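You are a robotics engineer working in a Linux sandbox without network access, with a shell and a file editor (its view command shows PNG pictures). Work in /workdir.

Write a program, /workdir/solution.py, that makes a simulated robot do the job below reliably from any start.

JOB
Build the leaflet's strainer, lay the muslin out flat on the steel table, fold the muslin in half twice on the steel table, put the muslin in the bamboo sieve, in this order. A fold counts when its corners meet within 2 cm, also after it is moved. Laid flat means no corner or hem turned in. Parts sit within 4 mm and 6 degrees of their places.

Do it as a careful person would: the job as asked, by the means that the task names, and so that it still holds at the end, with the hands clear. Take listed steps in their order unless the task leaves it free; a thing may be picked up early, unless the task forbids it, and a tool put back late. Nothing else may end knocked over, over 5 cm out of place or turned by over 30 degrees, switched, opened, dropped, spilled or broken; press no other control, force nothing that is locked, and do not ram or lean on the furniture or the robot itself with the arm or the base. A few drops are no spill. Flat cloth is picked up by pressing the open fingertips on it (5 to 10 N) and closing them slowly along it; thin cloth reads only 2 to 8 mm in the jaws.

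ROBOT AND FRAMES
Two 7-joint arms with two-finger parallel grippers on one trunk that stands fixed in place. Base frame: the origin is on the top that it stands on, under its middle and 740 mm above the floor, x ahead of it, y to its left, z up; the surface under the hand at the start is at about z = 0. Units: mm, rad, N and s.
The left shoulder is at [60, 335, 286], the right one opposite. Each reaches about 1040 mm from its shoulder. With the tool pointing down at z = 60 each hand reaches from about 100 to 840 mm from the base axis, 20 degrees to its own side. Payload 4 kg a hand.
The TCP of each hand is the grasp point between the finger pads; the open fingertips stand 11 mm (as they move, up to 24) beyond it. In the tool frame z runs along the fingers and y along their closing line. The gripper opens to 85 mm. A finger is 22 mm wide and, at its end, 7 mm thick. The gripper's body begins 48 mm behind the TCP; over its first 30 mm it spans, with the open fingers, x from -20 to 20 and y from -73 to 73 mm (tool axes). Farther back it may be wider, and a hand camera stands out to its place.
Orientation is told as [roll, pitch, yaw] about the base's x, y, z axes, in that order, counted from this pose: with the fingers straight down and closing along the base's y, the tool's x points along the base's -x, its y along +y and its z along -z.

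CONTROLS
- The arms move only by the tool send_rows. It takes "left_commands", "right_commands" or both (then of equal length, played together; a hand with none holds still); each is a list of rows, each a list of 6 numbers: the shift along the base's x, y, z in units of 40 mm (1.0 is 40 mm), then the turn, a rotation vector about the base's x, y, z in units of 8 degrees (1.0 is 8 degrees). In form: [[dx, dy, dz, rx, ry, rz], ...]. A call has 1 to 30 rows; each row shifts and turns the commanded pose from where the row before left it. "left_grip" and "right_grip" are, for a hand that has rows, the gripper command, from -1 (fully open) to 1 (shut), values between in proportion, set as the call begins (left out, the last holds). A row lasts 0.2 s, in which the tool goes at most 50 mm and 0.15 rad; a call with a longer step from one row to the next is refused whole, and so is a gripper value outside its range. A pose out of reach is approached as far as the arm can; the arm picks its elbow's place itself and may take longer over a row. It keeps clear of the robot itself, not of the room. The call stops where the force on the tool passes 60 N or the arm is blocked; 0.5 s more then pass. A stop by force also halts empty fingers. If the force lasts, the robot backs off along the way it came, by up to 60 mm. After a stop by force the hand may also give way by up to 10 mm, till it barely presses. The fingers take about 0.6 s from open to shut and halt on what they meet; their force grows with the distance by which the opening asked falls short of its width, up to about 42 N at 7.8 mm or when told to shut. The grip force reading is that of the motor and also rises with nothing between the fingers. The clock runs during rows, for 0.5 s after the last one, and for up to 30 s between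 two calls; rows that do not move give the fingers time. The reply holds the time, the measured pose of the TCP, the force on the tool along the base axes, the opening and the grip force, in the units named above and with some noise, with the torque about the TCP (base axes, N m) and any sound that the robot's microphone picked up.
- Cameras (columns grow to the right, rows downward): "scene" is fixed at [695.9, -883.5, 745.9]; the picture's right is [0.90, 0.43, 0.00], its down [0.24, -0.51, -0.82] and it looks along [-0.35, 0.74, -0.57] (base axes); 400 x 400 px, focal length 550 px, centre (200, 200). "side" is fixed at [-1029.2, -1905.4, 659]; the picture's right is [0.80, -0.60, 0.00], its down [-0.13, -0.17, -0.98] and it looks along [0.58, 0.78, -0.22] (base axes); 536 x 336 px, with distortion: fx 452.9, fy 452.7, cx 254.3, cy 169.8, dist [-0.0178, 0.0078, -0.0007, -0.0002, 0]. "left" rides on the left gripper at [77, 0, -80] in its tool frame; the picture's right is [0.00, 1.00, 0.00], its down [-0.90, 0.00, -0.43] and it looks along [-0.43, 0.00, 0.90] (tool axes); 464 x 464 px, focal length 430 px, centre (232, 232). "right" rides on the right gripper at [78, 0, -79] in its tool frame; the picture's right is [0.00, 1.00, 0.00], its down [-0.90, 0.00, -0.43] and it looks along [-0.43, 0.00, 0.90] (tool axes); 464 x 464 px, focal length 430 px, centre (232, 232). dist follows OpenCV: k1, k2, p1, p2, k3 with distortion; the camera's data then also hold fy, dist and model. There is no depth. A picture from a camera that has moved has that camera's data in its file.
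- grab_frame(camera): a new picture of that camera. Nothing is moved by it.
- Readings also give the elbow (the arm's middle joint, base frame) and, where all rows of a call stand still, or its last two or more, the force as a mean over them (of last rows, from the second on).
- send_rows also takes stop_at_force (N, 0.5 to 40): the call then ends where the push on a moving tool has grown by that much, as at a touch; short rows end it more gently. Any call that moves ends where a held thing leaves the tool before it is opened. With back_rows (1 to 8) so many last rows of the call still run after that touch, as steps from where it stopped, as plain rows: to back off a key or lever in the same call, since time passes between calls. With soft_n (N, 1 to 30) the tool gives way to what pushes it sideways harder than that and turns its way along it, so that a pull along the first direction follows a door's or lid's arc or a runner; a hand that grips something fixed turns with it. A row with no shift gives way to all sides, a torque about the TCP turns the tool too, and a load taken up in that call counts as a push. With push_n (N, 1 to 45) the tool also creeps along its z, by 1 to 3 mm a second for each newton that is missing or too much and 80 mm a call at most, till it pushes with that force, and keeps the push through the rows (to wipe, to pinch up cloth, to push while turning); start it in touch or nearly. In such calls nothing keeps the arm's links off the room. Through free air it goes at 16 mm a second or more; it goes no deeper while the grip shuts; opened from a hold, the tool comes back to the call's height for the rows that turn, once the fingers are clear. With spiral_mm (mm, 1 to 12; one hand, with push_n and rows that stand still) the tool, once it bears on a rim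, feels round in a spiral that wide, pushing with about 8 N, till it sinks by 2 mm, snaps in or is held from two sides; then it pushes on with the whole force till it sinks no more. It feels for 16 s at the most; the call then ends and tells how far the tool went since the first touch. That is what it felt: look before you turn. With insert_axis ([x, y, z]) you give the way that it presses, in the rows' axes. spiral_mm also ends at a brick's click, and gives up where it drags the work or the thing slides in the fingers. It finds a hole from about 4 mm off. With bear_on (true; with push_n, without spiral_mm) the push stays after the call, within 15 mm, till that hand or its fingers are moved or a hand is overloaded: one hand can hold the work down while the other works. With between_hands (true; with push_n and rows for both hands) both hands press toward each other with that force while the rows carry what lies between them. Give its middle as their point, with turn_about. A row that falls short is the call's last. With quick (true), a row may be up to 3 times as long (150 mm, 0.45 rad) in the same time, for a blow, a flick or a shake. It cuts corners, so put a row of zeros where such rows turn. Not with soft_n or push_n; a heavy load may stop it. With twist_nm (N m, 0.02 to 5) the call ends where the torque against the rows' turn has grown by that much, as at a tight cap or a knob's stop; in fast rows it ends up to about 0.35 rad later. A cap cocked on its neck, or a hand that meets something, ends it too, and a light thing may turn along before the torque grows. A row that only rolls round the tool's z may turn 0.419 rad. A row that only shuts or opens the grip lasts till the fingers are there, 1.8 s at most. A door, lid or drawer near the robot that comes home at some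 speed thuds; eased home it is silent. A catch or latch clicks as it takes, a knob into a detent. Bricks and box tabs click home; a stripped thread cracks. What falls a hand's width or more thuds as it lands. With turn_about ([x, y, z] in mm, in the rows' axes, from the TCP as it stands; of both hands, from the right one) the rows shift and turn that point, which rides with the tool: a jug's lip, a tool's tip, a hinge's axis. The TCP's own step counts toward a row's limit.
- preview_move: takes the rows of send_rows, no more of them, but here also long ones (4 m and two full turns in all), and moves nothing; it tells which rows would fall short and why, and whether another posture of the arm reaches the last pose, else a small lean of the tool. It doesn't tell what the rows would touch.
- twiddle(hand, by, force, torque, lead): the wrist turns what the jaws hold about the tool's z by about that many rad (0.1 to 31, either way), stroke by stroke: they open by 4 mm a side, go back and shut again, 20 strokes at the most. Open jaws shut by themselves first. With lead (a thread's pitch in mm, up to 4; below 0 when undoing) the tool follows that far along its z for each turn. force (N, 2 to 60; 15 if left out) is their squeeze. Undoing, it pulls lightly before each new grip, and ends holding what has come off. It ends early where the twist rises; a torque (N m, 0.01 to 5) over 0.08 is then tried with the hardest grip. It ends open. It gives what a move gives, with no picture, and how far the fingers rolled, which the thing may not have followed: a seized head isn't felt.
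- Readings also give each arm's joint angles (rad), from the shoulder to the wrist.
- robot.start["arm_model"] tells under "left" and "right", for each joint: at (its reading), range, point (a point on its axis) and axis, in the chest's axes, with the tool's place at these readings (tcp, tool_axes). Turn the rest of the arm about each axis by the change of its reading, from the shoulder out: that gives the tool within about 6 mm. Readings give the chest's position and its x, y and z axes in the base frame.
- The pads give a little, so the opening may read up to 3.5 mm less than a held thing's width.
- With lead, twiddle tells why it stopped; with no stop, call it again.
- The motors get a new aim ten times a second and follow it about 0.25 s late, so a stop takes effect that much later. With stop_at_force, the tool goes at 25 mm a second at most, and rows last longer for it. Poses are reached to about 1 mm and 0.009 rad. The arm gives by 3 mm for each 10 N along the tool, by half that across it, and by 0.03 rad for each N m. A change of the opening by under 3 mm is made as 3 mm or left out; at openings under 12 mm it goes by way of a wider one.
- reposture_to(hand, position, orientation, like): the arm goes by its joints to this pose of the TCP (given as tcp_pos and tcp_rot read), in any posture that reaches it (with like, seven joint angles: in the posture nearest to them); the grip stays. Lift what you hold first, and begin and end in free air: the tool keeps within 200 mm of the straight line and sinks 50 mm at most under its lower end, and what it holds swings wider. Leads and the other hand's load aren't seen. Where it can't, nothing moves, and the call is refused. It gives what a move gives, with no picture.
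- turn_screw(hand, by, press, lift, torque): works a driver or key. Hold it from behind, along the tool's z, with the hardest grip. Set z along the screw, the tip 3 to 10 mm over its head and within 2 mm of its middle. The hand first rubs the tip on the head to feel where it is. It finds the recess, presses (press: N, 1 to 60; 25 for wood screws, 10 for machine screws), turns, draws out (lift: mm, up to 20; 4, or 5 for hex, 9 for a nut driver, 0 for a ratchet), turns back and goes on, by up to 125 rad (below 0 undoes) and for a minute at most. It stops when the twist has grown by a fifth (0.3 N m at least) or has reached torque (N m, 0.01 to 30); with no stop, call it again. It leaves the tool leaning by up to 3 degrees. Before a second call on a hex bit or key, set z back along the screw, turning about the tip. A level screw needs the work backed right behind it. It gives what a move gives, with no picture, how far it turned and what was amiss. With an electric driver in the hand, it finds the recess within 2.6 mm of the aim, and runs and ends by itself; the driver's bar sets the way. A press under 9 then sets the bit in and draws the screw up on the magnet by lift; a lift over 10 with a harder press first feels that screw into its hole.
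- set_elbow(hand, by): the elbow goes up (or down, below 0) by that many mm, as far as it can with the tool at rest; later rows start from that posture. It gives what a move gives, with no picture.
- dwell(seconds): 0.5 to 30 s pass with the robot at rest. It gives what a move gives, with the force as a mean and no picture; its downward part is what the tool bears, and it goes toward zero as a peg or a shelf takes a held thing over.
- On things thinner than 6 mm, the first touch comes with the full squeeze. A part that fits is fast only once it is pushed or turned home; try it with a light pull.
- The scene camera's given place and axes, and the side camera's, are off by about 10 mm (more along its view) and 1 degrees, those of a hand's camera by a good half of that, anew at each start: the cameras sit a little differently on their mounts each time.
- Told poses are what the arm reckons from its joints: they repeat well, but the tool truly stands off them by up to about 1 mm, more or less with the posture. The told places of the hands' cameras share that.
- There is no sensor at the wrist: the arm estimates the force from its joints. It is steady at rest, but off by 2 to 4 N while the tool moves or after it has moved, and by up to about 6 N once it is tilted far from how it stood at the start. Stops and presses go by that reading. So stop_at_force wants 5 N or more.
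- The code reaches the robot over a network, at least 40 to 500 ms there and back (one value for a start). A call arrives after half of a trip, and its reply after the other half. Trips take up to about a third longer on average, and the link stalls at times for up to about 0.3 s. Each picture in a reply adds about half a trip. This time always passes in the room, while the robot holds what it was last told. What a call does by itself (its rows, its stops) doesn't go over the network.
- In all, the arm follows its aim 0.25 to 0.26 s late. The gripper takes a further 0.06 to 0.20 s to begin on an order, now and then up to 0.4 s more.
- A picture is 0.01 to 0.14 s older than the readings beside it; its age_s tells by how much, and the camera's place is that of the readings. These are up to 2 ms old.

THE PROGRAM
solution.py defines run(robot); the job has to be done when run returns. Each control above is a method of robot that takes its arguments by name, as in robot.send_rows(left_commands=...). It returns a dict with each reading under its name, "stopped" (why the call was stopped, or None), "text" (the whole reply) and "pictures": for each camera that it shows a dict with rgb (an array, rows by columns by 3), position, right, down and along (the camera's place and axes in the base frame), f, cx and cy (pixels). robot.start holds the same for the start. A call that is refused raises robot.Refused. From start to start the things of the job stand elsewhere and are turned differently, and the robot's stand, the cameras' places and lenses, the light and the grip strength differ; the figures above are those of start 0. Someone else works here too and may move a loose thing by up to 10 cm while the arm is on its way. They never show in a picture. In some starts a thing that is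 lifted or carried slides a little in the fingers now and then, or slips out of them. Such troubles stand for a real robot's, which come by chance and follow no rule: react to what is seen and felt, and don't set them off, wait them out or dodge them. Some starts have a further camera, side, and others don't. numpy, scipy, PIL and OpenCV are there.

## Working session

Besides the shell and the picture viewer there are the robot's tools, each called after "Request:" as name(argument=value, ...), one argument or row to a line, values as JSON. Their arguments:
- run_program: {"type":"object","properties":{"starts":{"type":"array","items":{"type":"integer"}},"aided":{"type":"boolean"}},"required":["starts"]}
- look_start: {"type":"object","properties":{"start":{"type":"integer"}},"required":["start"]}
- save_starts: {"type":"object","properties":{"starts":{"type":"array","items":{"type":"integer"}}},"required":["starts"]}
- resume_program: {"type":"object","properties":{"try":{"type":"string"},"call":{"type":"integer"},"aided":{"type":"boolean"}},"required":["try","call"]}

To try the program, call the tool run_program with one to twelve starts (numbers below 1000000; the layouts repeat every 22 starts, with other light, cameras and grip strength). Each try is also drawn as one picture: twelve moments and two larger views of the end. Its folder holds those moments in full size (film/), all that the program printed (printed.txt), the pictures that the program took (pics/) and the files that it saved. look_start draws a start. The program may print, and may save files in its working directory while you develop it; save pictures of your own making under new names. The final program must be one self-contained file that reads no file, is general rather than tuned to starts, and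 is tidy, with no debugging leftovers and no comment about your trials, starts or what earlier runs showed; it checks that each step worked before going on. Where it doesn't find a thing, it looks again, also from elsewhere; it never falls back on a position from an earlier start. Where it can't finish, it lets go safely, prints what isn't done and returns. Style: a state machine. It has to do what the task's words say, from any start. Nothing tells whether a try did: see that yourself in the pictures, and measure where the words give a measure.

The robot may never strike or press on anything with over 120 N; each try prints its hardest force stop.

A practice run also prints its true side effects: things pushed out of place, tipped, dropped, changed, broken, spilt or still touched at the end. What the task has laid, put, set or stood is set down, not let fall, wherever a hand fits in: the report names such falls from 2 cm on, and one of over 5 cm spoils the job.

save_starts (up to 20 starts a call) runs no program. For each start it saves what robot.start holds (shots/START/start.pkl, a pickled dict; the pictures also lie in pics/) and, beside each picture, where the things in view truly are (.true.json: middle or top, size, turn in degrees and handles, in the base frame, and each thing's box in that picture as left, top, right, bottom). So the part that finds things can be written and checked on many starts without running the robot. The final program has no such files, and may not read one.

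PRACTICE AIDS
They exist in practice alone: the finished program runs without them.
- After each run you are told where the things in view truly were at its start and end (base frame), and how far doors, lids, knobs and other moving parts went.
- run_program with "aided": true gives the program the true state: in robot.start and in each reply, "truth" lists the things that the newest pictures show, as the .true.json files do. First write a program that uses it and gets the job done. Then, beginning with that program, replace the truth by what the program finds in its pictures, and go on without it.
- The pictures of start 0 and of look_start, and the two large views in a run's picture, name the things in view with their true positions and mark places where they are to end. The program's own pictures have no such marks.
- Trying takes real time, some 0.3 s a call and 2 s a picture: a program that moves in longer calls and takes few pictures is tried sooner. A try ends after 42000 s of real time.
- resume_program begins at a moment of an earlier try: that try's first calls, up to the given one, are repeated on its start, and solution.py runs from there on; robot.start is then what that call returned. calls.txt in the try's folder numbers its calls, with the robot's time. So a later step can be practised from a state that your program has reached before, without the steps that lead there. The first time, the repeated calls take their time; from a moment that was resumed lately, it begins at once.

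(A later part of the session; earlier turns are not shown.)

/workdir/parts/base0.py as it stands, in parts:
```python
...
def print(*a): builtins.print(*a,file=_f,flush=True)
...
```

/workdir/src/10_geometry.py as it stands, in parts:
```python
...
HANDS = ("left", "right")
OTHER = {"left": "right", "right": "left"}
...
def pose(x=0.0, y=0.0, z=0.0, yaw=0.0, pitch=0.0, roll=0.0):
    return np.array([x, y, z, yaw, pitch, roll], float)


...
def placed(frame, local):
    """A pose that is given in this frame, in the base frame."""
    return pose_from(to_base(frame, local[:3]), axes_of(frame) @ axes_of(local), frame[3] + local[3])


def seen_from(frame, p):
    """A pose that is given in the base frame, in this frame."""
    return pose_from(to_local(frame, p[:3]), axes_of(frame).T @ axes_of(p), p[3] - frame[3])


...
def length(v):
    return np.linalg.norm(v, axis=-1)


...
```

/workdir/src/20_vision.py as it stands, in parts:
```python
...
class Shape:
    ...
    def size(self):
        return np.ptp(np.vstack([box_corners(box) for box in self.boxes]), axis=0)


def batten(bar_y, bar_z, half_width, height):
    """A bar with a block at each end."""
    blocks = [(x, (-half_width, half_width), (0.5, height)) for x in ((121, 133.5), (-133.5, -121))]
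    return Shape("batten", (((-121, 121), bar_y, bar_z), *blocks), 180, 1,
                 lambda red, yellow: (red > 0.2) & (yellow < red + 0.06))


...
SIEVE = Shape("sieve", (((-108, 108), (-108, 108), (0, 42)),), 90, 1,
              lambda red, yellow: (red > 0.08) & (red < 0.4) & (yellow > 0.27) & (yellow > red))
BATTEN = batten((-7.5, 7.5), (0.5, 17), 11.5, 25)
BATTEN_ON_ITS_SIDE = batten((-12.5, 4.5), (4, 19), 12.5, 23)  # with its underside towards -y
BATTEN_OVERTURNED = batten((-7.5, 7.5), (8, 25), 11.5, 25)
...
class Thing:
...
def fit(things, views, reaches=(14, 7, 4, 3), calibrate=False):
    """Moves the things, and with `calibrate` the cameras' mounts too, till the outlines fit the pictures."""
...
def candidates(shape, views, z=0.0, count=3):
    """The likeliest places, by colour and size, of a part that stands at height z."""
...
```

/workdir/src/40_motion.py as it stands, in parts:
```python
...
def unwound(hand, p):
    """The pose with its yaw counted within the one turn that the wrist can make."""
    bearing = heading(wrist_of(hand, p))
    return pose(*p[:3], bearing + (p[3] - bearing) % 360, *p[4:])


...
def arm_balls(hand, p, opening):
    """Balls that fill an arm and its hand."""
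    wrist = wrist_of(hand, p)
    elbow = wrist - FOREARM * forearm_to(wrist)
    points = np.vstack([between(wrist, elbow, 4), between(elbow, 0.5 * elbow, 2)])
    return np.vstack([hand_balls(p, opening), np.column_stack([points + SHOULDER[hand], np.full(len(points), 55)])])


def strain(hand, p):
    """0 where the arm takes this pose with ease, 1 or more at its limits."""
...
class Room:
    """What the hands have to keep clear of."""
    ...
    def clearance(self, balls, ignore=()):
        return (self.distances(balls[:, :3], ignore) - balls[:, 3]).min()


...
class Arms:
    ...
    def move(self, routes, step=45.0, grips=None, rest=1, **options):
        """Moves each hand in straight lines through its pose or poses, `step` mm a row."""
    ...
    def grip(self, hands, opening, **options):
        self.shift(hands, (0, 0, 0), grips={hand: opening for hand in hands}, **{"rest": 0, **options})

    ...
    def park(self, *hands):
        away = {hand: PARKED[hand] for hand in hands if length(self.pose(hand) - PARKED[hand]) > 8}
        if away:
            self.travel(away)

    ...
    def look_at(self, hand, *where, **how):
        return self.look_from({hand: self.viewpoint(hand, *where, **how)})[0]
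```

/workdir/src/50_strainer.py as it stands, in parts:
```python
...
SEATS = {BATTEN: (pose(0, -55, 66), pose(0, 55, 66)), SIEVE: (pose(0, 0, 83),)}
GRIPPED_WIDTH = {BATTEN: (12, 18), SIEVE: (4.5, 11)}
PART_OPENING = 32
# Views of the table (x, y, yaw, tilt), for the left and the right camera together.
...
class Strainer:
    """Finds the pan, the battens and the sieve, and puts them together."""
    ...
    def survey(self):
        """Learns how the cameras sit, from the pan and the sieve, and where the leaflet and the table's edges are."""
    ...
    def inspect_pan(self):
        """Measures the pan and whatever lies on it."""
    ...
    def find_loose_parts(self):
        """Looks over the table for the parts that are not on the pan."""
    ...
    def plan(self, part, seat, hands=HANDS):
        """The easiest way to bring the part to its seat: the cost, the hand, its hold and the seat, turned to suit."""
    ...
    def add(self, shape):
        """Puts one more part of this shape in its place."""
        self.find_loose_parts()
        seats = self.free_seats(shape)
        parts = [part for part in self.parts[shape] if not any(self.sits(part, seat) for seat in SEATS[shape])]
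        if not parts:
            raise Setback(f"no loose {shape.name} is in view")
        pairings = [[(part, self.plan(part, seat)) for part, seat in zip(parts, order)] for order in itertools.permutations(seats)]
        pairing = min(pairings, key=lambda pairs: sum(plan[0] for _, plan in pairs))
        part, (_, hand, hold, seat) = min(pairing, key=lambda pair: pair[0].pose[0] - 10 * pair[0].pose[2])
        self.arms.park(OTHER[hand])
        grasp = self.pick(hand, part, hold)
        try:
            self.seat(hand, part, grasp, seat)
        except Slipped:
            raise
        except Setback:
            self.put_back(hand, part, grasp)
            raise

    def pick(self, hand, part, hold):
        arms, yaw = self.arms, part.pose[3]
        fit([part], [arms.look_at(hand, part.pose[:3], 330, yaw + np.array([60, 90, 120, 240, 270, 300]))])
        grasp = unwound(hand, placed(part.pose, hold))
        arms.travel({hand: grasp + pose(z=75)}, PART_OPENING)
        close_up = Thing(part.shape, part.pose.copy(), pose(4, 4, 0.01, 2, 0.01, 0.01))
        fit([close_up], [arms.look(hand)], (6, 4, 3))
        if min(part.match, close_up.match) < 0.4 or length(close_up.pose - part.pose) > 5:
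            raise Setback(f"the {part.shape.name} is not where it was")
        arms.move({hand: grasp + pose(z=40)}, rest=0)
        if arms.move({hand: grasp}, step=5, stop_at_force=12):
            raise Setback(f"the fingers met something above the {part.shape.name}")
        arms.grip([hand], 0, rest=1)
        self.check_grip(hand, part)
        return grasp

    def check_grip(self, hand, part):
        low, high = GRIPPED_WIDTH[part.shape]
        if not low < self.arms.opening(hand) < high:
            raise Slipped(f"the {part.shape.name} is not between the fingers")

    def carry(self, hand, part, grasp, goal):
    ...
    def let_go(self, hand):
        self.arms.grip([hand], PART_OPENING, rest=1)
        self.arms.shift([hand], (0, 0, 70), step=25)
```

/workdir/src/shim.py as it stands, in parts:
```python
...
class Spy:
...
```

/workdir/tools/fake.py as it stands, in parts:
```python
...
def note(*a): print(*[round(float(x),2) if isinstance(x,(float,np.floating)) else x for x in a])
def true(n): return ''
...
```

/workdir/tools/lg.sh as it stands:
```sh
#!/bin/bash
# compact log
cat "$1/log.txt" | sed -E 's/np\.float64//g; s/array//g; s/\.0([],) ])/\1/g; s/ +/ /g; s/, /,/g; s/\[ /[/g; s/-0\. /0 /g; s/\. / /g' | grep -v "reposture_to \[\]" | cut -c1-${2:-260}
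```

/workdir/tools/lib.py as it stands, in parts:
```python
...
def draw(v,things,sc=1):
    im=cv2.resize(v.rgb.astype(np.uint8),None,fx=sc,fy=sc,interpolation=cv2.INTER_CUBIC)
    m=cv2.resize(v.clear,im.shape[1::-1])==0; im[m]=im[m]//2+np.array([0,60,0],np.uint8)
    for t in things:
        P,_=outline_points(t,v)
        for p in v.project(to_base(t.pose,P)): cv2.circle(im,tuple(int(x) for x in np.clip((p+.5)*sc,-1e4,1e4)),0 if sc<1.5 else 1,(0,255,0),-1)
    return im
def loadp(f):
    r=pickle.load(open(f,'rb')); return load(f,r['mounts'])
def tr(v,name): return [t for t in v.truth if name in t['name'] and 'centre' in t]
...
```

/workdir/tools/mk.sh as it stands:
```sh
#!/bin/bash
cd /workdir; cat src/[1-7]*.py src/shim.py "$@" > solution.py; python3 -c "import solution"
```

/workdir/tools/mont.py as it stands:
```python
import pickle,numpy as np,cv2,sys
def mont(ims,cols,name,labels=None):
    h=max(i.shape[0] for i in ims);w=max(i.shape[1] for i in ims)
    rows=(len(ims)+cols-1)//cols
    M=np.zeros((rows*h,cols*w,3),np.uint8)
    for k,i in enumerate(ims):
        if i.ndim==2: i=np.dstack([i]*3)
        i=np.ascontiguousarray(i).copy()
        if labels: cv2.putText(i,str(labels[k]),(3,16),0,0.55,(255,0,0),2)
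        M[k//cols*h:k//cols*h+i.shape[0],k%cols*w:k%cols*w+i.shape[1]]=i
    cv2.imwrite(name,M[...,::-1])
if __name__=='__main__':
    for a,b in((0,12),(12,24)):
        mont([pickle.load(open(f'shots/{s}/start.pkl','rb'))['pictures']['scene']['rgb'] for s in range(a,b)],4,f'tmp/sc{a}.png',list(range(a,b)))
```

View /workdir/tmp/v.png

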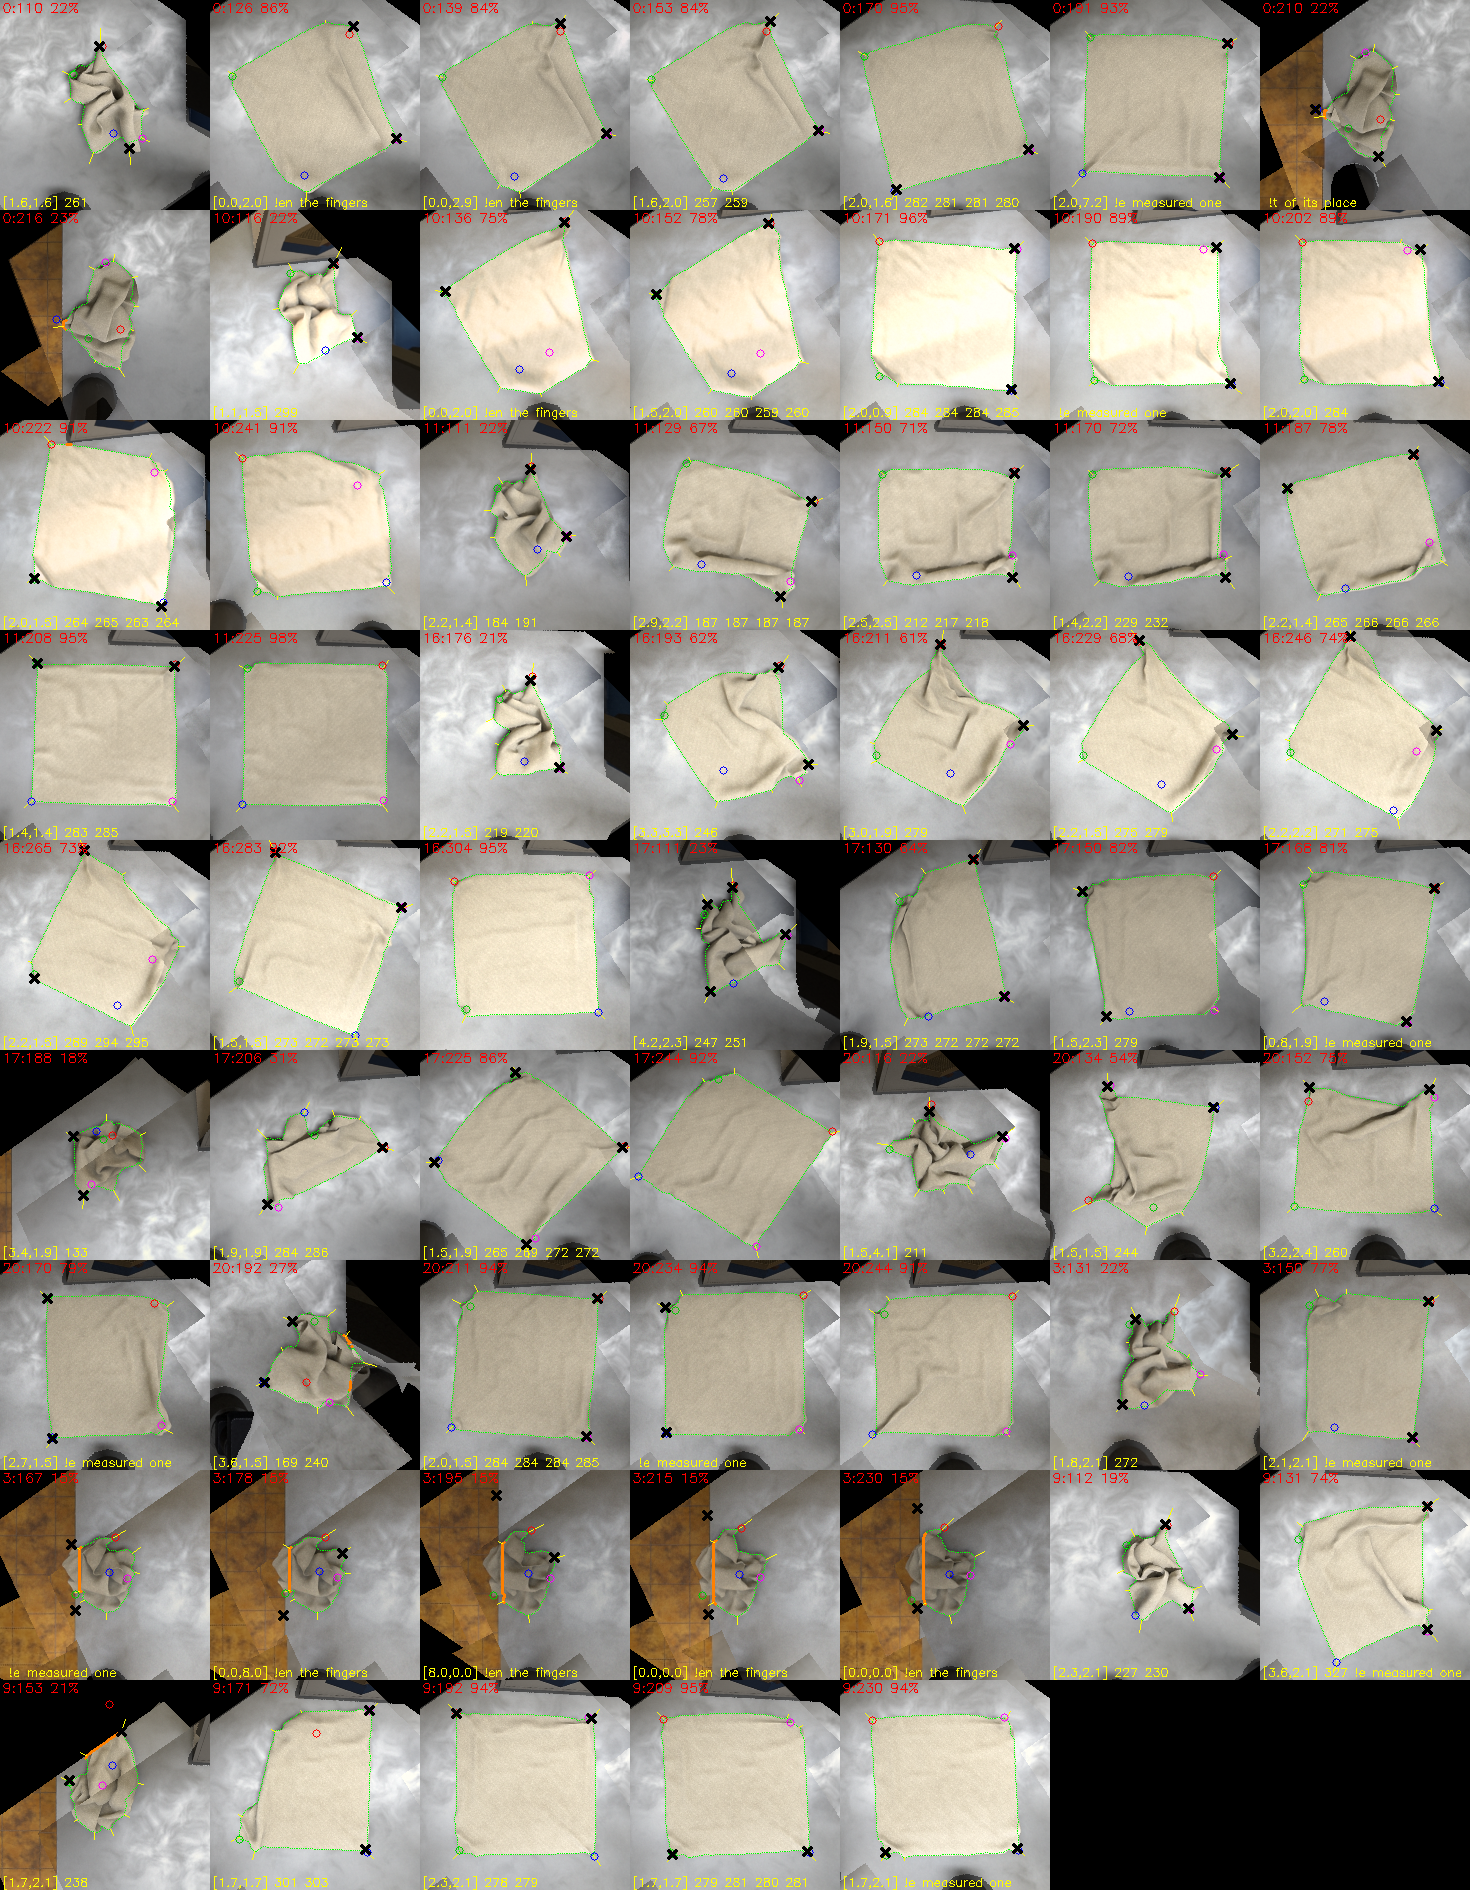

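```bash
cd /workdir; for s in 22 30 31 32; do tools/lg.sh runs/032_start$s 420 | grep -B5 "fell short of its" | grep -v "hanging\|pinched"; echo; done; grep -h -B3 "left the tool; the commanded pose is now the measured one$" runs/032_start2[4789]/log.txt | cut -c1-200 | grep -v PAIR
```

```text
[114 t267 r300] PAIR 2.05 [240.7 -173.4] 124.34 [384.8 -77.4] 49.11 flip False cost 0.44 {'left': ([460.6,-80.9,31 ,141 ,6 ,0 ]),'right': ([181 ,-82.1,31.7,231 ,-6 ,-6 ])}
[122 t295 r384] stretch True 149.74 [1.6,2.9]
[124 t301 r428] ! send_rows ['left hand out of reach,approached as far as the arm can: row 21 (row 21: the arm would meet the other arm; short by 19 mm and 0 rad)','right hand out of reach,approached as far as the arm can: row 21 (row 21: the arm would meet the other arm; short by
[124 t301 r428] SETBACK the left hand fell short of its place

[110 t221 r277] STYLE {'inset': 20,'push': 9,'lay_tilt': 0,'lay_step': 30,'turn': -90,'unpinch': 0,'open': 24,'pat': 1,'stroke': 4,'hold': 20,'speed': 10,'snap': 1}
[113 t225 r281] LOOK 2 0.23 [288.3 224.1 89.6 153.8] [16.8 78.8 0.1 15.7] [314.2 -74 ] [([[445,-82,1],[393,-8,1],[276,-82,4],[253,-160,1]],66,0.24,[81,90,138,169,207,207])]
[113 t225 r285] PAIR 1.56 [252 -157.9] 105 [443.4 -76.8] 50.2 flip False cost 0.62 {'right': ([462.1,-86 ,31.7,129 ,-6 ,-6 ]),'left': ([179.4,-80.9,31 ,219 ,-6 ,0 ])}
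[119 t244 r350] ! send_rows ['left hand out of reach,approached as far as the arm can: row 7 (row 7: the arm would meet the other arm; short by 15 mm and 0 rad)']
[119 t244 r350] SETBACK the right hand fell short of its place

[130 t273 r479] PAIR 3.17 [149.5 42.1] 87.13 [211.9 -108.6] 77.7 flip False cost 0.74 {'right': ([173 ,-121.4,32.2,75 ,6 ,12 ]),'left': ([172.7,157.3,32.2,135 ,-18 ,0 ])}
[137 t298 r631] stretch True 177.87 [2,3.6]
[139 t304 r662] ! send_rows ['right hand out of reach,approached as far as the arm can: row 20 (row 20: the arm would meet the other arm; short by 20 mm and 0.07 rad)']
[139 t304 r662] SETBACK the right hand fell short of its place
--
[174 t368 r824] PAIR 3.19 [169.7 117.6] 119.9 [187.5 -101.1] 67.31 flip False cost 0.42 {'right': ([171 ,-119 ,31.8,225 ,-12 ,0 ]),'left': ([172.7,157.3,32.2,135 ,-18 ,0 ])}
[181 t387 r926] stretch True 191.36 [2.9,3.2]
[183 t391 r971] ! send_rows ['left hand out of reach,approached as far as the arm can: row 19 (row 19: the arm would meet the other arm; short by 22 mm and 0.07 rad)','right hand out of reach,approached as far as the arm can: row 19 (row 19: the arm would meet the other arm; short b
[183 t391 r971] SETBACK the right hand fell short of its place

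[126 t264 r355] PAIR 1.9 [258.4 -28.2] 94.25 [324.9 -153.1] 94.89 flip False cost 1.43 {'right': ([161 ,-119 ,31.8,225 ,-12 ,0 ]),'left': ([162.7,157.3,32.2,135 ,-18 ,0 ])}
[133 t288 r430] stretch True 186.41 [1.5,2.1]
[135 t296 r495] ! send_rows ['right hand out of reach,approached as far as the arm can: row 19 (row 19: the arm would meet the other arm; short by 10 mm and 0.03 rad)']
[135 t296 r495] SETBACK the right hand fell short of its place

[148 t344 r694] pinched [6.7, 2.0]
[149 t345 r700]    ! send_rows ['stopped in row 3 (right hand): the held thing left the tool; the commanded pose is now the measured one']
[149 t345 r700] SETBACK stopped in row 3 (right hand): the held thing left the tool; the commanded pose is now the measured one
--
[216 t560 r1368] pinched [2.5, 7.2]
[218 t566 r1392]    ! send_rows ['stopped in row 5 (right hand): the held thing left the tool; the commanded pose is now the measured one']
[218 t566 r1392] SETBACK stopped in row 5 (right hand): the held thing left the tool; the commanded pose is now the measured one
--
[167 t365 r796] pinched [2.2, 6.8]
[168 t366 r801]    ! send_rows ['stopped in row 3 (left hand): the held thing left the tool; the commanded pose is now the measured one']
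[168 t366 r801] SETBACK stopped in row 3 (left hand): the held thing left the tool; the commanded pose is now the measured one
```

```bash
cd /workdir; sed -n 147,155p runs/032_start24/calls.txt | cut -c1-200; sed -n 216,223p runs/032_start28/calls.txt | cut -c1-200;  sed -n 167,173p runs/032_start29/calls.txt | cut -c1-200; grep -h -A3 "pinched" runs/0{13,27,32}_*/log.txt | python3 -c "
import sys,re
L=sys.stdin.read().split('\n')
import collections
C=collections.Counter()
for i,l in enumerate(L):
    if 'pinched' in l:
        v=eval(l.split('pinched ')[1]); slip='left the tool' in L[i+1]
        if min(v)>0.3: C[(int(max(v)),slip)]+=1
print(sorted(C.items()))"
```

```text
147 338.1 s send_rows
148 343.8 s send_rows
149 345.1 s send_rows
150 346.3 s send_rows
151 347.6 s send_rows
152 351.0 s send_rows
153 353.8 s send_rows
154 355.1 s send_rows
155 356.6 s send_rows
216 559.8 s send_rows
217 564.4 s send_rows
218 566.0 s send_rows
219 567.4 s send_rows
220 568.8 s send_rows
221 575.3 s send_rows
222 580.3 s send_rows
223 581.7 s send_rows
167 365.3 s send_rows
168 366.4 s send_rows
169 367.6 s send_rows
170 368.9 s send_rows
171 371.7 s send_rows
172 374.9 s send_rows
173 376.2 s send_rows
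[((1, False), 23), ((2, False), 114), ((2, True), 1), ((3, False), 25), ((4, False), 9), ((5, False), 4), ((6, False), 9), ((6, True), 2), ((7, False), 14), ((7, True), 2), ((8, False), 10), ((8, True), 1), ((9, False), 1)]
```

```bash
cd /workdir; grep -h -A2 "pinched" runs/0{13,27,32}_*/log.txt | python3 -c "
import sys,re
L=sys.stdin.read().split('\n')
for i,l in enumerate(L):
    if 'pinched' in l:
        v=eval(l.split('pinched ')[1])
        if max(v)>5: print(v, L[i+1].split('] ',1)[-1][-28:], end=' | ')
"; grep -h "left the tool" runs/0{13,27,32}_*/log.txt | grep -v SETBACK | cut -c1-90 | awk '{print}' | tr '\n' ';' | sed 's/! send_rows//g; s/: the held[^;]*//g; s/  */ /g'
```

```text
[2.0, 7.2] 120, -91, 15]], 23.0, 0.93)] | [6.5, 2.0]  [90, -112, 1]], 33.0, 0.8)] | [0.0, 8.0] [312, 284, 5]], 63.0, 0.19)] | [8.0, 0.0]  [317, 290, 3]], 56.0, 0.2)] | [2.0, 8.1] retch True 277.72 [8.1, 1.6] | [2.0, 6.8] retch True 305.79 [2.0, 2.0] | [2.4, 7.7] se is now the measured one'] | [2.2, 6.1] retch True 273.74 [6.1, 2.2] | [2.2, 7.6] tretch True 298.9 [2.2, 7.2] | [6.3, 3.3] etch False 340.34 [5.9, 1.9] | [2.2, 7.8] retch True 279.27 [2.2, 7.8] | [6.8, 3.0] retch True 280.09 [3.0, 6.8] | [8.4, 4.0] retch True 320.67 [2.4, 8.4] | [2.1, 9.1] retch True 286.51 [8.4, 2.1] | [7.3, 8.8] retch True 292.28 [6.3, 8.8] | [2.1, 8.0] retch True 298.59 [2.1, 7.7] | [2.1, 8.4] retch True 295.97 [2.1, 8.4] | [6.3, 2.4] retch True 291.74 [2.1, 2.4] | [7.2, 2.7] retch True 295.94 [7.2, 2.7] | [7.5, 2.7] tretch True 301.0 [0.0, 2.7] | [1.9, 7.9] retch True 277.41 [1.9, 7.9] | [8.5, 2.8] etch False 340.59 [2.3, 2.1] | [6.4, 3.2] hand fell short of its place | [3.7, 5.5] hand fell short of its place | [7.6, 3.2] hand fell short of its place | [4.0, 8.4] se is now the measured one'] | [7.6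, 3.6] tretch True 248.3 [2.1, 3.1] | [5.7, 3.6] tretch True 270.0 [3.6, 1.7] | [2.1, 6.7] tretch True 274.4 [2.1, 2.1] | [6.7, 2.0] se is now the measured one'] | [7.3, 2.8] retch True 239.11 [2.5, 2.0] | [2.1, 5.2] retch True 258.33 [2.1, 3.1] | [1.6, 7.5] retch True 256.26 [1.6, 2.9] | [5.2, 2.8] retch True 251.05 [2.5, 2.0] | [2.5, 7.2] se is now the measured one'] | [2.2, 8.3] retch True 194.65 [2.2, 2.2] | [2.2, 6.8] se is now the measured one'] | [2.2, 7.9] tretch True 201.7 [2.5, 2.2] | [8.4, 2.0] retch True 277.15 [2.0, 8.8] | [2.0, 6.0] retch True 232.55 [2.0, 3.2] | [7.5, 3.2] retch True 186.63 [2.9, 4.4] | [7.2, 2.9] retch True 196.88 [2.9, 3.6] | [7.2, 3.2] 7, [6, 17, 19, 39, 40, 57])] | [1.9, 8.4] etch False 343.61 [8.1, 1.9] | [2.7, 8.4] retch True 261.57 [2.7, 1.6] | [202 t510 r986] ['stopped in row 7 (right hand);[41 t111 r141] ['heard: thud', 'stopped in row 21 (left hand);[241 t594 r914] ['stopped in row 3 (left hand);[269 t657 r1043] ['stopped in row 8 (left hand);[197 t438 r796] ['stopped in row 3 (left hand);[67 t168 r196] ['stopped in row 26 (left hand);[89 t213 r236] ['stopped in row 5 (left hand);[177 t434 r829] ['stopped in row 7 (left hand);[181 t414 r879] ['stopped in row 4 (left hand);[239 t541 r1187] ['stopped in row 3 (left hand);[159 t397 r572] ['stopped in row 5 (right hand);[142 t349 r620] ['stopped in row 3 (right hand);[239 t558 r1191] ['stopped in row 7 (left hand);[40 t103 r128] ['stopped in row 4 (right hand);[61 t144 r167] ['stopped in row 4 (right hand);[239 t566 r1199] ['stopped in row 11 (left hand);[40 t110 r130] ['stopped in row 4 (left hand);[92 t226 r252] ['heard: thud', 'stopped in row 4 (right hand);[111 t270 r293] ['stopped in row 5 (right hand);[158 t383 r406] ['stopped in row 1 (right hand);[118 t268 r291] ['heard: thud',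 'stopped in row 5 (right hand);[39 t103 r126] ['stopped in row 5 (right hand);[60 t145 r165] ['heard: thud', 'stopped in row 5 (right hand);[39 t92 r119] ['stopped in row 4 (right hand);[62 t144 r170] ['stopped in row 21 (right hand);[111 t235 r262] ['stopped in row 5 (left hand);[136 t340 r612] ['stopped in row 14 (right hand);[125 t301 r431] ['stopped in row 28 (left hand);[149 t345 r700] ['stopped in row 3 (right hand);[69 t147 r191] ['stopped in row 5 (left hand);[120 t242 r280] ['heard: thud', 'stopped in row 5 (right hand);[218 t566 r1392] ['stopped in row 5 (right hand);[168 t366 r801] ['stopped in row 3 (left hand);[38 t84 r97] ['heard: thud', 'stopped in row 5 (right hand);
```

```bash
cd /workdir; python3 - <<'E'
import re
s=open('src/50_strainer.py').read()
s=s.replace('''        self.arms.park(OTHER[hand])
        grasp = self.pick(hand, part, hold)
        try:
''','''        self.arms.park(OTHER[hand])
        self.examine(hand, part)
        if part.shape is not shape:
            return self.tip_over(part)
        grasp = self.pick(hand, part, hold)
        try:
''')
s=s.replace('''    def pick(self, hand, part, hold):
        arms, yaw = self.arms, part.pose[3]
        fit([part], [arms.look_at(hand, part.pose[:3], 330, yaw + np.array([60, 90, 120, 240, 270, 300]))])
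        grasp = unwound(hand, placed(part.pose, hold))
''','''    def examine(self, hand, part):
        """Measures a part from close by and, for a batten, which way up it lies."""
        lies = BATTEN_LIES if part.shape is BATTEN else [(part.shape, 0)]
        views = [self.arms.look_at(hand, part.pose[:3], 330, part.pose[3] + np.array([60, 90, 120, 240, 270, 300]), tilts)
                 for tilts in [(45, 35)] * (part.shape is BATTEN) + [(0, 12, 25)]]
        guesses = [Thing(shape, part.pose + pose(yaw=turn), part.play) for shape, turn in lies]
        for guess in guesses:
            fit([guess], views)
        note('examine', [(g.pose[:4], round(g.seen, 2), round(g.match, 2)) for g in guesses], true('batten'))
        best = max(guesses, key=lambda guess: guess.match)
        part.shape, part.pose, part.match = best.shape, best.pose, best.match

    def tip_over(self, batten):
        """Gives a batten a quarter turn towards upright: stands it on an edge, past its balance, and lets it topple."""
        arms, (_, (left, right), (_, top)) = self.arms, batten.shape.boxes[0]
        edge = pose(0, -batten.shape.size[1] / 2)
        plans = []
        for hand, flip, turn in itertools.product(HANDS, (0, 180), (0, 180)):
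            hold = pose(0, (left + right) / 2, top + 15, flip)
            leaning = placed(placed(batten.pose, pose(0, 0, 0, turn, 0, 46)), seen_from(edge, hold))
            grasp, leaning = unwound(hand, placed(batten.pose, hold)), unwound(hand, leaning)
            tight = max(0, 15 - self.room.clearance(arm_balls(hand, leaning, PART_OPENING), [batten]))
            plans.append((max(strain(hand, grasp), strain(hand, leaning)) + tight / 15 + turn / 900, hand, hold, leaning))
        _, hand, hold, leaning = min(plans, key=lambda plan: plan[0])
        note('tip over', _, hand, hold, leaning)
        arms.park(OTHER[hand])
        grasp = self.pick(hand, batten, hold)
        self.carry(hand, batten, grasp, leaning + pose(z=110))
        arms.move({hand: leaning + pose(z=12)}, step=25)
        arms.move({hand: leaning}, step=3, stop_at_force=8)
        arms.grip([hand], right - left + 5, rest=1)
        arms.move({hand: [placed(arms.pose(hand), pose(z=back)) for back in (5, 10, 15, 100)]}, step=25)
        arms.park(hand)

    def pick(self, hand, part, hold):
        arms = self.arms
        grasp = unwound(hand, placed(part.pose, hold))
''')
s=s.replace('''GRIPPED_WIDTH = {BATTEN: (12, 18), SIEVE: (4.5, 11)}
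''','''GRIPPED_WIDTH = {"batten": (12, 19), "sieve": (4.5, 11)}
BATTEN_LIES = ((BATTEN, 0), (BATTEN_OVERTURNED, 0), (BATTEN_ON_ITS_SIDE, 0), (BATTEN_ON_ITS_SIDE, 180))
''').replace('GRIPPED_WIDTH[part.shape]','GRIPPED_WIDTH[part.shape.name]')
open('src/50_strainer.py','w').write(s)
E
cat > tmp/r.py <<'E'
def run(robot):
  try:
    robot=Spy(robot); room=Room(); arms=Arms(robot,room); S=Strainer(arms,room)
    S.survey(); S.inspect_pan()
    k=int(abs(robot.start['left_tcp_pos'][0])*10)%2
    for it in range(6):
      try:
        S.parts={BATTEN:[],SIEVE:[]}; S.find_loose_parts()
        part=sorted(S.parts[BATTEN],key=lambda p:p.pose[0])[k]
        arms.park('right'); S.examine('left',part)
        if it==0:
            # practice only: throw it over by a long lean
            import types
            src_roll=60
            edge=pose(0,-11.5); hold=pose(0,0,17+16,0)
            opts=[]
            for flip,turn in itertools.product((0,180),(0,180)):
                hold=pose(0,0,33,flip); lean=unwound('left',placed(placed(part.pose,pose(0,0,0,turn,0,62)),seen_from(edge,hold)))
                opts.append((max(strain('left',lean),strain('left',unwound('left',placed(part.pose,hold))))+max(0,15-room.clearance(arm_balls('left',lean,20),[part]))/15,flip,turn,hold,lean))
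            c,_,_,hold,lean=min(opts,key=lambda o:o[0]); note('practice lean',c,lean)
            g=S.pick('left',part,hold); S.carry('left',part,g,lean+pose(z=110)); arms.move({'left':lean+pose(z=12)},step=25); arms.move({'left':lean},step=3,stop_at_force=8)
            arms.grip(['left'],20,rest=1); arms.move({'left':[placed(arms.pose('left'),pose(z=b)) for b in (5,10,15,100)]},step=25); arms.park('left')
        elif it==1 and part.shape is BATTEN_ON_ITS_SIDE:
            part.shape=batten((-4.5,12.5),(4,19),12.5,23); part.pose[3]+=180
            global LEAN; LEAN=62; S.tip_over(part); LEAN=46
        elif part.shape is BATTEN: break
        else: S.tip_over(part)
      except Setback as e:
        note('SETBACK',e); LEAN=46
        for h in HANDS:
            if arms.pose(h)[2]<200: S.let_go(h)
  except Exception as e: note(traceback.format_exc()); print('EXC',e)
E
sed -i 's/pose(0, 0, 0, turn, 0, 46)/pose(0, 0, 0, turn, 0, LEAN)/; s/^PART_OPENING = 32/PART_OPENING = 32\nLEAN = 46/' src/50_strainer.py; tools/mk.sh tmp/r.py
```

```text
(no output)
```

Request:
run_program(
  starts=[22,24,27,29],
  aided=true,
)

```text
start 22: the program ran to its end; ended at 151 s after 59 calls; force stops 0; side effects: none; picture: runs/033_start22/film.png
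truly, at the start (base frame, mm): sieve batten middle [520.0, 203.0, 13.0], turned -94.0 degrees; sieve batten middle [342.0, 234.0, 13.0], turned -103.0 degrees; bamboo sieve middle [162.0, 147.0, 21.0], turned 3.0 degrees; muslin middle [270.0, -79.0, 14.0], its own corners [[385.0, -83.0, 1.0], [323.0, -18.0, 2.0], [193.0, -106.0, 1.0], [182.0, -171.0, 1.0]], 24% lying open; bamboo sieve top [162.0, 147.0, 4.0], turned -177.0 degrees; strainer leaflet middle [612.0, -175.0, 133.0], turned -95.0 degrees; light switch rocker middle [735.0, 150.0, 453.0], turned to 7.0 degrees (shut -7.0, open 7.0); blue syrup pan middle [340.0, -370.0, 38.0], turned 0.0 degrees
truly, at the end (base frame, mm): sieve batten middle [536.0, 185.0, 13.0], turned 61.0 degrees; sieve batten middle [342.0, 234.0, 13.0], turned -103.0 degrees; bamboo sieve middle [162.0, 147.0, 21.0], turned 3.0 degrees; muslin middle [270.0, -79.0, 14.0], its own corners [[385.0, -83.0, 1.0], [323.0, -18.0, 2.0], [193.0, -106.0, 1.0], [182.0, -171.0, 1.0]], 24% lying open; steel table top [320.0, -55.0, 0.0], turned 90.0 degrees; bamboo sieve top [162.0, 147.0, 4.0], turned -177.0 degrees; light switch rocker middle [735.0, 150.0, 453.0], turned to 7.0 degrees (shut -7.0, open 7.0); strainer leaflet middle [612.0, -175.0, 133.0], turned -95.0 degrees; blue syrup pan middle [340.0, -370.0, 38.0], turned 0.0 degrees
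truly, parts that move: light switch rocker turns from -7 (shut) to 7 (open) degrees: 7 at the start, 7 to 7 on the way, 7 at the end
EXC list index out of range

start 24: the program ran to its end; ended at 126 s after 55 calls; force stops 0; side effects: none; picture: runs/033_start24/film.png
truly, at the start (base frame, mm): sieve batten middle [411.0, 173.0, 13.0], turned -99.0 degrees; sieve batten middle [571.0, 226.0, 13.0], turned -63.0 degrees; bamboo sieve middle [206.0, 151.0, 21.0], turned -90.0 degrees; muslin middle [327.0, -89.0, 14.0], its own corners [[438.0, -74.0, 1.0], [353.0, -16.0, 1.0], [257.0, -122.0, 2.0], [345.0, -202.0, 2.0]], 23% lying open; steel table top [320.0, -55.0, 0.0], turned 90.0 degrees; bamboo sieve top [206.0, 151.0, 4.0], turned 90.0 degrees; strainer leaflet middle [595.0, -178.0, 133.0], turned -95.0 degrees; light switch rocker middle [735.0, 150.0, 453.0], turned to 7.0 degrees (shut -7.0, open 7.0); blue syrup pan middle [340.0, -370.0, 38.0], turned 0.0 degrees
truly, at the end (base frame, mm): sieve batten middle [411.0, 173.0, 13.0], turned -99.0 degrees; sieve batten middle [624.0, 216.0, 13.0], turned -63.0 degrees; bamboo sieve middle [206.0, 151.0, 21.0], turned -90.0 degrees; muslin middle [327.0, -89.0, 14.0], its own corners [[438.0, -74.0, 1.0], [353.0, -16.0, 1.0], [257.0, -122.0, 2.0], [345.0, -202.0, 2.0]], 23% lying open; steel table top [320.0, -55.0, 0.0], turned 90.0 degrees; bamboo sieve top [206.0, 151.0, 4.0], turned 90.0 degrees; light switch rocker middle [735.0, 150.0, 453.0], turned to 7.0 degrees (shut -7.0, open 7.0); blue syrup pan middle [340.0, -370.0, 38.0], turned 0.0 degrees; strainer leaflet middle [595.0, -178.0, 133.0], turned -95.0 degrees
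truly, parts that move: light switch rocker turns from -7 (shut) to 7 (open) degrees: 7 at the start, 7 to 7 on the way, 7 at the end

start 27: the program ran to its end; ended at 245 s after 107 calls; force stops 0; side effects: none; picture: runs/033_start27/film.png
truly, at the start (base frame, mm): sieve batten middle [433.0, 271.0, 13.0], turned -93.0 degrees; sieve batten middle [573.0, 263.0, 13.0], turned -107.0 degrees; bamboo sieve middle [277.0, 225.0, 21.0], turned 8.0 degrees; muslin middle [345.0, -60.0, 15.0], its own corners [[461.0, -95.0, 3.0], [402.0, -29.0, 1.0], [254.0, -65.0, 1.0], [276.0, -157.0, 1.0]], 25% lying open; steel table top [320.0, -4.0, 0.0], turned 90.0 degrees; bamboo sieve top [277.0, 225.0, 4.0], turned -172.0 degrees; strainer leaflet middle [576.0, -129.0, 133.0], turned -91.0 degrees; blue syrup pan middle [340.0, -320.0, 38.0], turned 0.0 degrees
truly, at the end (base frame, mm): sieve batten middle [433.0, 271.0, 13.0], turned -93.0 degrees; sieve batten middle [550.0, 265.0, 13.0], turned -100.0 degrees; bamboo sieve middle [277.0, 225.0, 21.0], turned 8.0 degrees; muslin middle [345.0, -60.0, 15.0], its own corners [[461.0, -95.0, 3.0], [402.0, -29.0, 1.0], [254.0, -65.0, 1.0], [276.0, -157.0, 1.0]], 25% lying open; steel table top [320.0, -4.0, 0.0], turned 90.0 degrees; bamboo sieve top [277.0, 225.0, 4.0], turned -172.0 degrees; blue syrup pan middle [340.0, -320.0, 38.0], turned 0.0 degrees; strainer leaflet middle [576.0, -129.0, 133.0], turned -91.0 degrees

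start 29: the program ran to its end; ended at 142 s after 59 calls; force stops 0; side effects: none; picture: runs/033_start29/film.png
truly, at the start (base frame, mm): sieve batten middle [474.0, 302.0, 13.0], turned -90.0 degrees; sieve batten middle [592.0, 279.0, 13.0], turned 89.0 degrees; bamboo sieve middle [295.0, 264.0, 21.0], turned 170.0 degrees; muslin middle [302.0, -28.0, 11.0], its own corners [[416.0, -55.0, 1.0], [367.0, 20.0, 2.0], [212.0, -26.0, 1.0], [192.0, -158.0, 1.0]], 30% lying open; steel table top [320.0, -4.0, 0.0], turned 90.0 degrees; bamboo sieve top [295.0, 264.0, 4.0], turned -10.0 degrees; strainer leaflet middle [593.0, -94.0, 133.0], turned -91.0 degrees; light switch rocker middle [735.0, 200.0, 453.0], turned to 7.0 degrees (shut -7.0, open 7.0); blue syrup pan middle [340.0, -320.0, 38.0], turned 0.0 degrees
truly, at the end (base frame, mm): sieve batten middle [470.0, 303.0, 13.0], turned -91.0 degrees; sieve batten middle [606.0, 276.0, 13.0], turned -91.0 degrees; bamboo sieve middle [295.0, 264.0, 21.0], turned 170.0 degrees; muslin middle [302.0, -28.0, 11.0], its own corners [[416.0, -55.0, 1.0], [367.0, 20.0, 2.0], [212.0, -26.0, 1.0], [192.0, -158.0, 1.0]], 30% lying open; steel table top [320.0, -4.0, 0.0], turned 90.0 degrees; bamboo sieve top [295.0, 264.0, 4.0], turned -10.0 degrees; light switch rocker middle [735.0, 200.0, 453.0], turned to 7.0 degrees (shut -7.0, open 7.0); blue syrup pan middle [340.0, -320.0, 38.0], turned 0.0 degrees; strainer leaflet middle [593.0, -94.0, 133.0], turned -91.0 degrees
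truly, parts that move: light switch rocker turns from -7 (shut) to 7 (open) degrees: 7 at the start, 7 to 7 on the way, 7 at the end
```

```bash
cd /workdir; for d in runs/033_*; do echo $d; tools/lg.sh $d 330 | grep -v panfit | sed -E 's/\(\(\[[^]]*\]\),//g'; done
```

```text
runs/033_start22
[37 t100 r103] examine [(1.95),(0.91)),(1.94),(0.28)),(1.93),(0.44)),(1.95),(0.53))] [([520,203,13],-94,0),([342,234,13],-103,0)]
[37 t100 r103] practice lean 1.59 [497.3 205 25.6 265.8 0 62 ]
[44 t118 r123] ! send_rows ['left hand out of reach,approached as far as the arm can: row 23 (row 23: joint 4 at its end (1 is at the shoulder); short by 2 mm and 0.12 rad)']
[44 t118 r123] SETBACK the left hand fell short of its place
[45 t120 r124] ! send_rows ['heard: thud']
[59 t150 r158] Traceback (most recent call last): File "solution.py",line 1537,in run part=sorted(S.parts[BATTEN],key=lambda p:p.pose[0])[k] ~~~~~~~~~~~~~~~~~~~~~~~~~~~~~~~~~~~~~~~~~~~~~~^^^IndexError: list index out of range
runs/033_start24
[36 t84 r87] examine [(1.94),(0.78)),(1.93),(0.29)),(1.92),(0.45)),(1.93),(0.53))] [([411,173,13],-99,0),([571,226,13],-63,0)]
[36 t84 r87] practice lean 0 [549.5 215.6 25.6 116.6 0 -62 ]
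[42 t98 r100] SETBACK the batten is not between the fingers
[55 t125 r127] examine [(1.89),(0.97)),(1.89),(0.57)),(1.92),(0.44)),(1.89),(0.51))] [([411,173,13],-99,0),([624,216,13],-63,0)]
runs/033_start27
[35 t84 r85] examine [(1.96),(0.74)),(1.96),(0.54)),(1.96),(0.46)),(1.96),(0.46))] [([433,271,13],-93,0),([573,263,13],-107,0)]
[35 t84 r85] practice lean 1.75 [551.1 268.4 25.6 253.5 0 62 ]
[42 t99 r104] ! send_rows ['left hand out of reach,approached as far as the arm can: row 26 (row 26: joint 4 at its end (1 is at the shoulder); short by 1 mm and 0.08 rad)']
[46 t105 r112] ! send_rows ['left hand out of reach,approached as far as the arm can: row 4 (row 4: joint 4 at its end (1 is at the shoulder); short by 19 mm and 0 rad)']
[58 t130 r137] examine [(1.97),(0.65)),(1.96),(0.36)),(1.97),(0.72)),(1.97),(0.63))] [([433,271,13],-93,0),([558,265,12],74,90)]
[58 t130 r137] tip over 2.85 left [0 4 34 180 0 0.] [538.3 269.1 30.5 73.9 0 -62 ]
[65 t144 r152] ! send_rows ['left hand out of reach,approached as far as the arm can: row 9 (row 9: joint 4 at its end (1 is at the shoulder); short by 3 mm and 0.10 rad)']
[66 t145 r153] ! send_rows ['left hand out of reach,approached as far as the arm can: row 1 (row 1: joint 4 at its end (1 is at the shoulder); short by 20 mm and 0.01 rad)']
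[67 t147 r156] ! send_rows ['left hand out of reach,approached as far as the arm can: row 6 (row 6: joint 4,7 at its end (1 is at the shoulder); short by 4 mm and 0 rad)']
[70 t151 r161] ! send_rows ['left hand out of reach,approached as far as the arm can: row 1 (row 1: joint 4,7 at its end (1 is at the shoulder); short by 7 mm and 0 rad)']
[83 t187 r195] examine [(1.98),(0.64)),(1.97),(0.36)),(1.98),(0.73)),(1.98),(0.62))] [([433,271,13],-93,0),([557,267,12],80,90)]
[83 t187 r195] tip over 1.34 left [0 -4 34 0 0 0.] [540.4 268.9 29.7 259.8 0 46 ]
[94 t210 r222] ! send_rows ['left hand out of reach,approached as far as the arm can: row 4 (row 4: joint 4,5 at its end (1 is at the shoulder); short by 6 mm and 0 rad)']
[107 t245 r253] examine [(1.97),(0.76)),(1.96),(0.57)),(1.97),(0.32)),(1.96),(0.4))] [([433,271,13],-93,0),([550,265,13],-100,0)]
runs/033_start29
[35 t77 r81] examine [(1.92),(0.8)),(1.91),(0.59)),(1.93),(0.45)),(1.91),(0.47))] [([474,302,13],-90,0),([592,279,13],89,0)]
[35 t77 r81] practice lean 3.14 [569 278.6 25.6 268.9 0 62 ]
[46 t102 r110] ! send_rows ['left hand out of reach,approached as far as the arm can: row 4 (row 4: joint 4 at its end (1 is at the shoulder); short by 11 mm and 0 rad)']
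[59 t142 r146] examine [(1.92),(0.78)),(1.92),(0.58)),(1.93),(0.45)),(1.91),(0.46))] [([470,303,13],-91,0),([606,276,13],-91,0)]
```

```bash
cd /workdir; cat > tmp/t.py <<'E'
exec(open('/workdir/tools/lib.py').read())
for d in sorted(glob.glob('runs/033_*')):
    files=sorted(glob.glob(d+'/p*.pkl'))
    for l in open(d+'/log.txt'):
        if ' examine ' not in l: continue
        n=int(l[1:].split()[0]); V=[loadp(f) for f in [f for f in files if int(f.split('/p')[-1][:-4])<=n][-2:]]
        p=np.array([float(x) for x in l.split('examine [(([')[1].split(']')[0].split(',')])
        t=min(tr(V[1],'batten'),key=lambda t:length(np.array(t['centre'][:2])-p[:2]))
        out=[]
        for shape,turn in BATTEN_LIES:
            r=[]
            for v in V:
                g=Thing(shape,pose(*p[:3],p[3]+turn)); fit([g],[v]); r.append(round(float(g.match),2))
            out.append(r)
        print(d[-7:],n,t['tilt'],out)
d='runs/033_start22'; V=[loadp(f) for f in sorted(glob.glob(d+'/p*.pkl'))[-8:]]
print([(t['centre'],t['tilt']) for t in tr(V[0],'batten')])
for VV in (V[:4],V):
  for c in candidates(BATTEN,VV):
    for shape,turn in BATTEN_LIES:
        g=Thing(shape,c.pose+pose(yaw=turn)); fit([g],VV); print(g.pose[:4],round(g.seen,2),round(g.match,2))
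E
python3 tmp/t.py
```

```text
start22 37 0 [[0.95, 0.85], [0.47, 0.57], [0.42, 0.45], [0.55, 0.49]]
start24 36 0 [[0.6, 0.89], [0.47, 0.58], [0.47, 0.46], [0.56, 0.49]]
start24 55 0 [[0.69, 0.97], [0.43, 0.97], [0.41, 0.49], [0.57, 0.49]]
start27 35 0 [[0.62, 0.94], [0.47, 0.93], [0.44, 0.46], [0.56, 0.44]]
start27 58 90 [[0.83, 0.56], [0.57, 0.71], [0.85, 0.96], [0.75, 0.83]]
start27 83 90 [[0.83, 0.51], [0.56, 0.7], [0.74, 0.96], [0.53, 0.83]]
start27 107 0 [[0.62, 0.93], [0.47, 0.94], [0.45, 0.44], [0.58, 0.44]]
start29 35 0 [[0.82, 0.96], [0.47, 0.96], [0.47, 0.46], [0.58, 0.5]]
start29 59 0 [[0.99, 0.96], [0.47, 0.96], [0.47, 0.46], [0.59, 0.49]]
[([536.0, 185.0, 13.0], 0), ([342.0, 234.0, 13.0], 0)]
[537.7 185.9  -0.   61.6] 1.73 0.56
[536.7 186.5  -0.   61.5] 1.74 0.58
[534.4 187.6  -0.   61.7] 1.73 0.44
[540.5 184.3  -0.  240.9] 1.74 0.48
[343.2 235.7  -0.   77. ] 2.25 0.63
[342.6 235.8  -0.   77. ] 2.24 0.62
[341.  236.4  -0.   76.9] 2.28 0.55
[345.  235.5   0.  257.2] 2.26 0.43
[343.3 236.2  -0.   76.9] 3.64 0.58
[342.6 236.4   0.   77. ] 3.61 0.59
[341.1 236.5  -0.   76.9] 3.67 0.53
[344.7 235.7   0.  257.1] 3.62 0.52
[537.3 186.4   0.   61.7] 2.73 0.85
[536.9 186.7  -0.   61.5] 2.74 0.74
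[534.5 187.9  -0.   61.7] 2.75 0.47
[540.5 184.5   0.  240.9] 2.73 0.55
```

```bash
cd /workdir; cat > tmp/t.py <<'E'
exec(open('/workdir/tools/lib.py').read())
ims=[]
for d,n in (('runs/033_start24',36),('runs/033_start27',58),('runs/033_start27',107)):
    files=sorted(glob.glob(d+'/p*.pkl'))
    v=loadp([f for f in files if int(f.split('/p')[-1][:-4])<=n][-2])
    t=max(tr(v,'batten'),key=lambda t:t['centre'][0]); g=Thing(BATTEN,pose(*t['centre'][:2],0,t['yaw'])); fit([g],[v]); ims.append(draw(v,[g]))
d='runs/033_start22'; V=[loadp(f) for f in sorted(glob.glob(d+'/p*.pkl'))[-8:]]
T=[Thing(BATTEN,pose(343.3,236.2,0,76.9)),Thing(BATTEN,pose(537.3,186.4,0,61.7))]
ims+=[draw(V[k],T) for k in (0,2,4)]
mont(ims,3,'tmp/v.png')
E
python3 tmp/t.py
```

```text
(no output)
```

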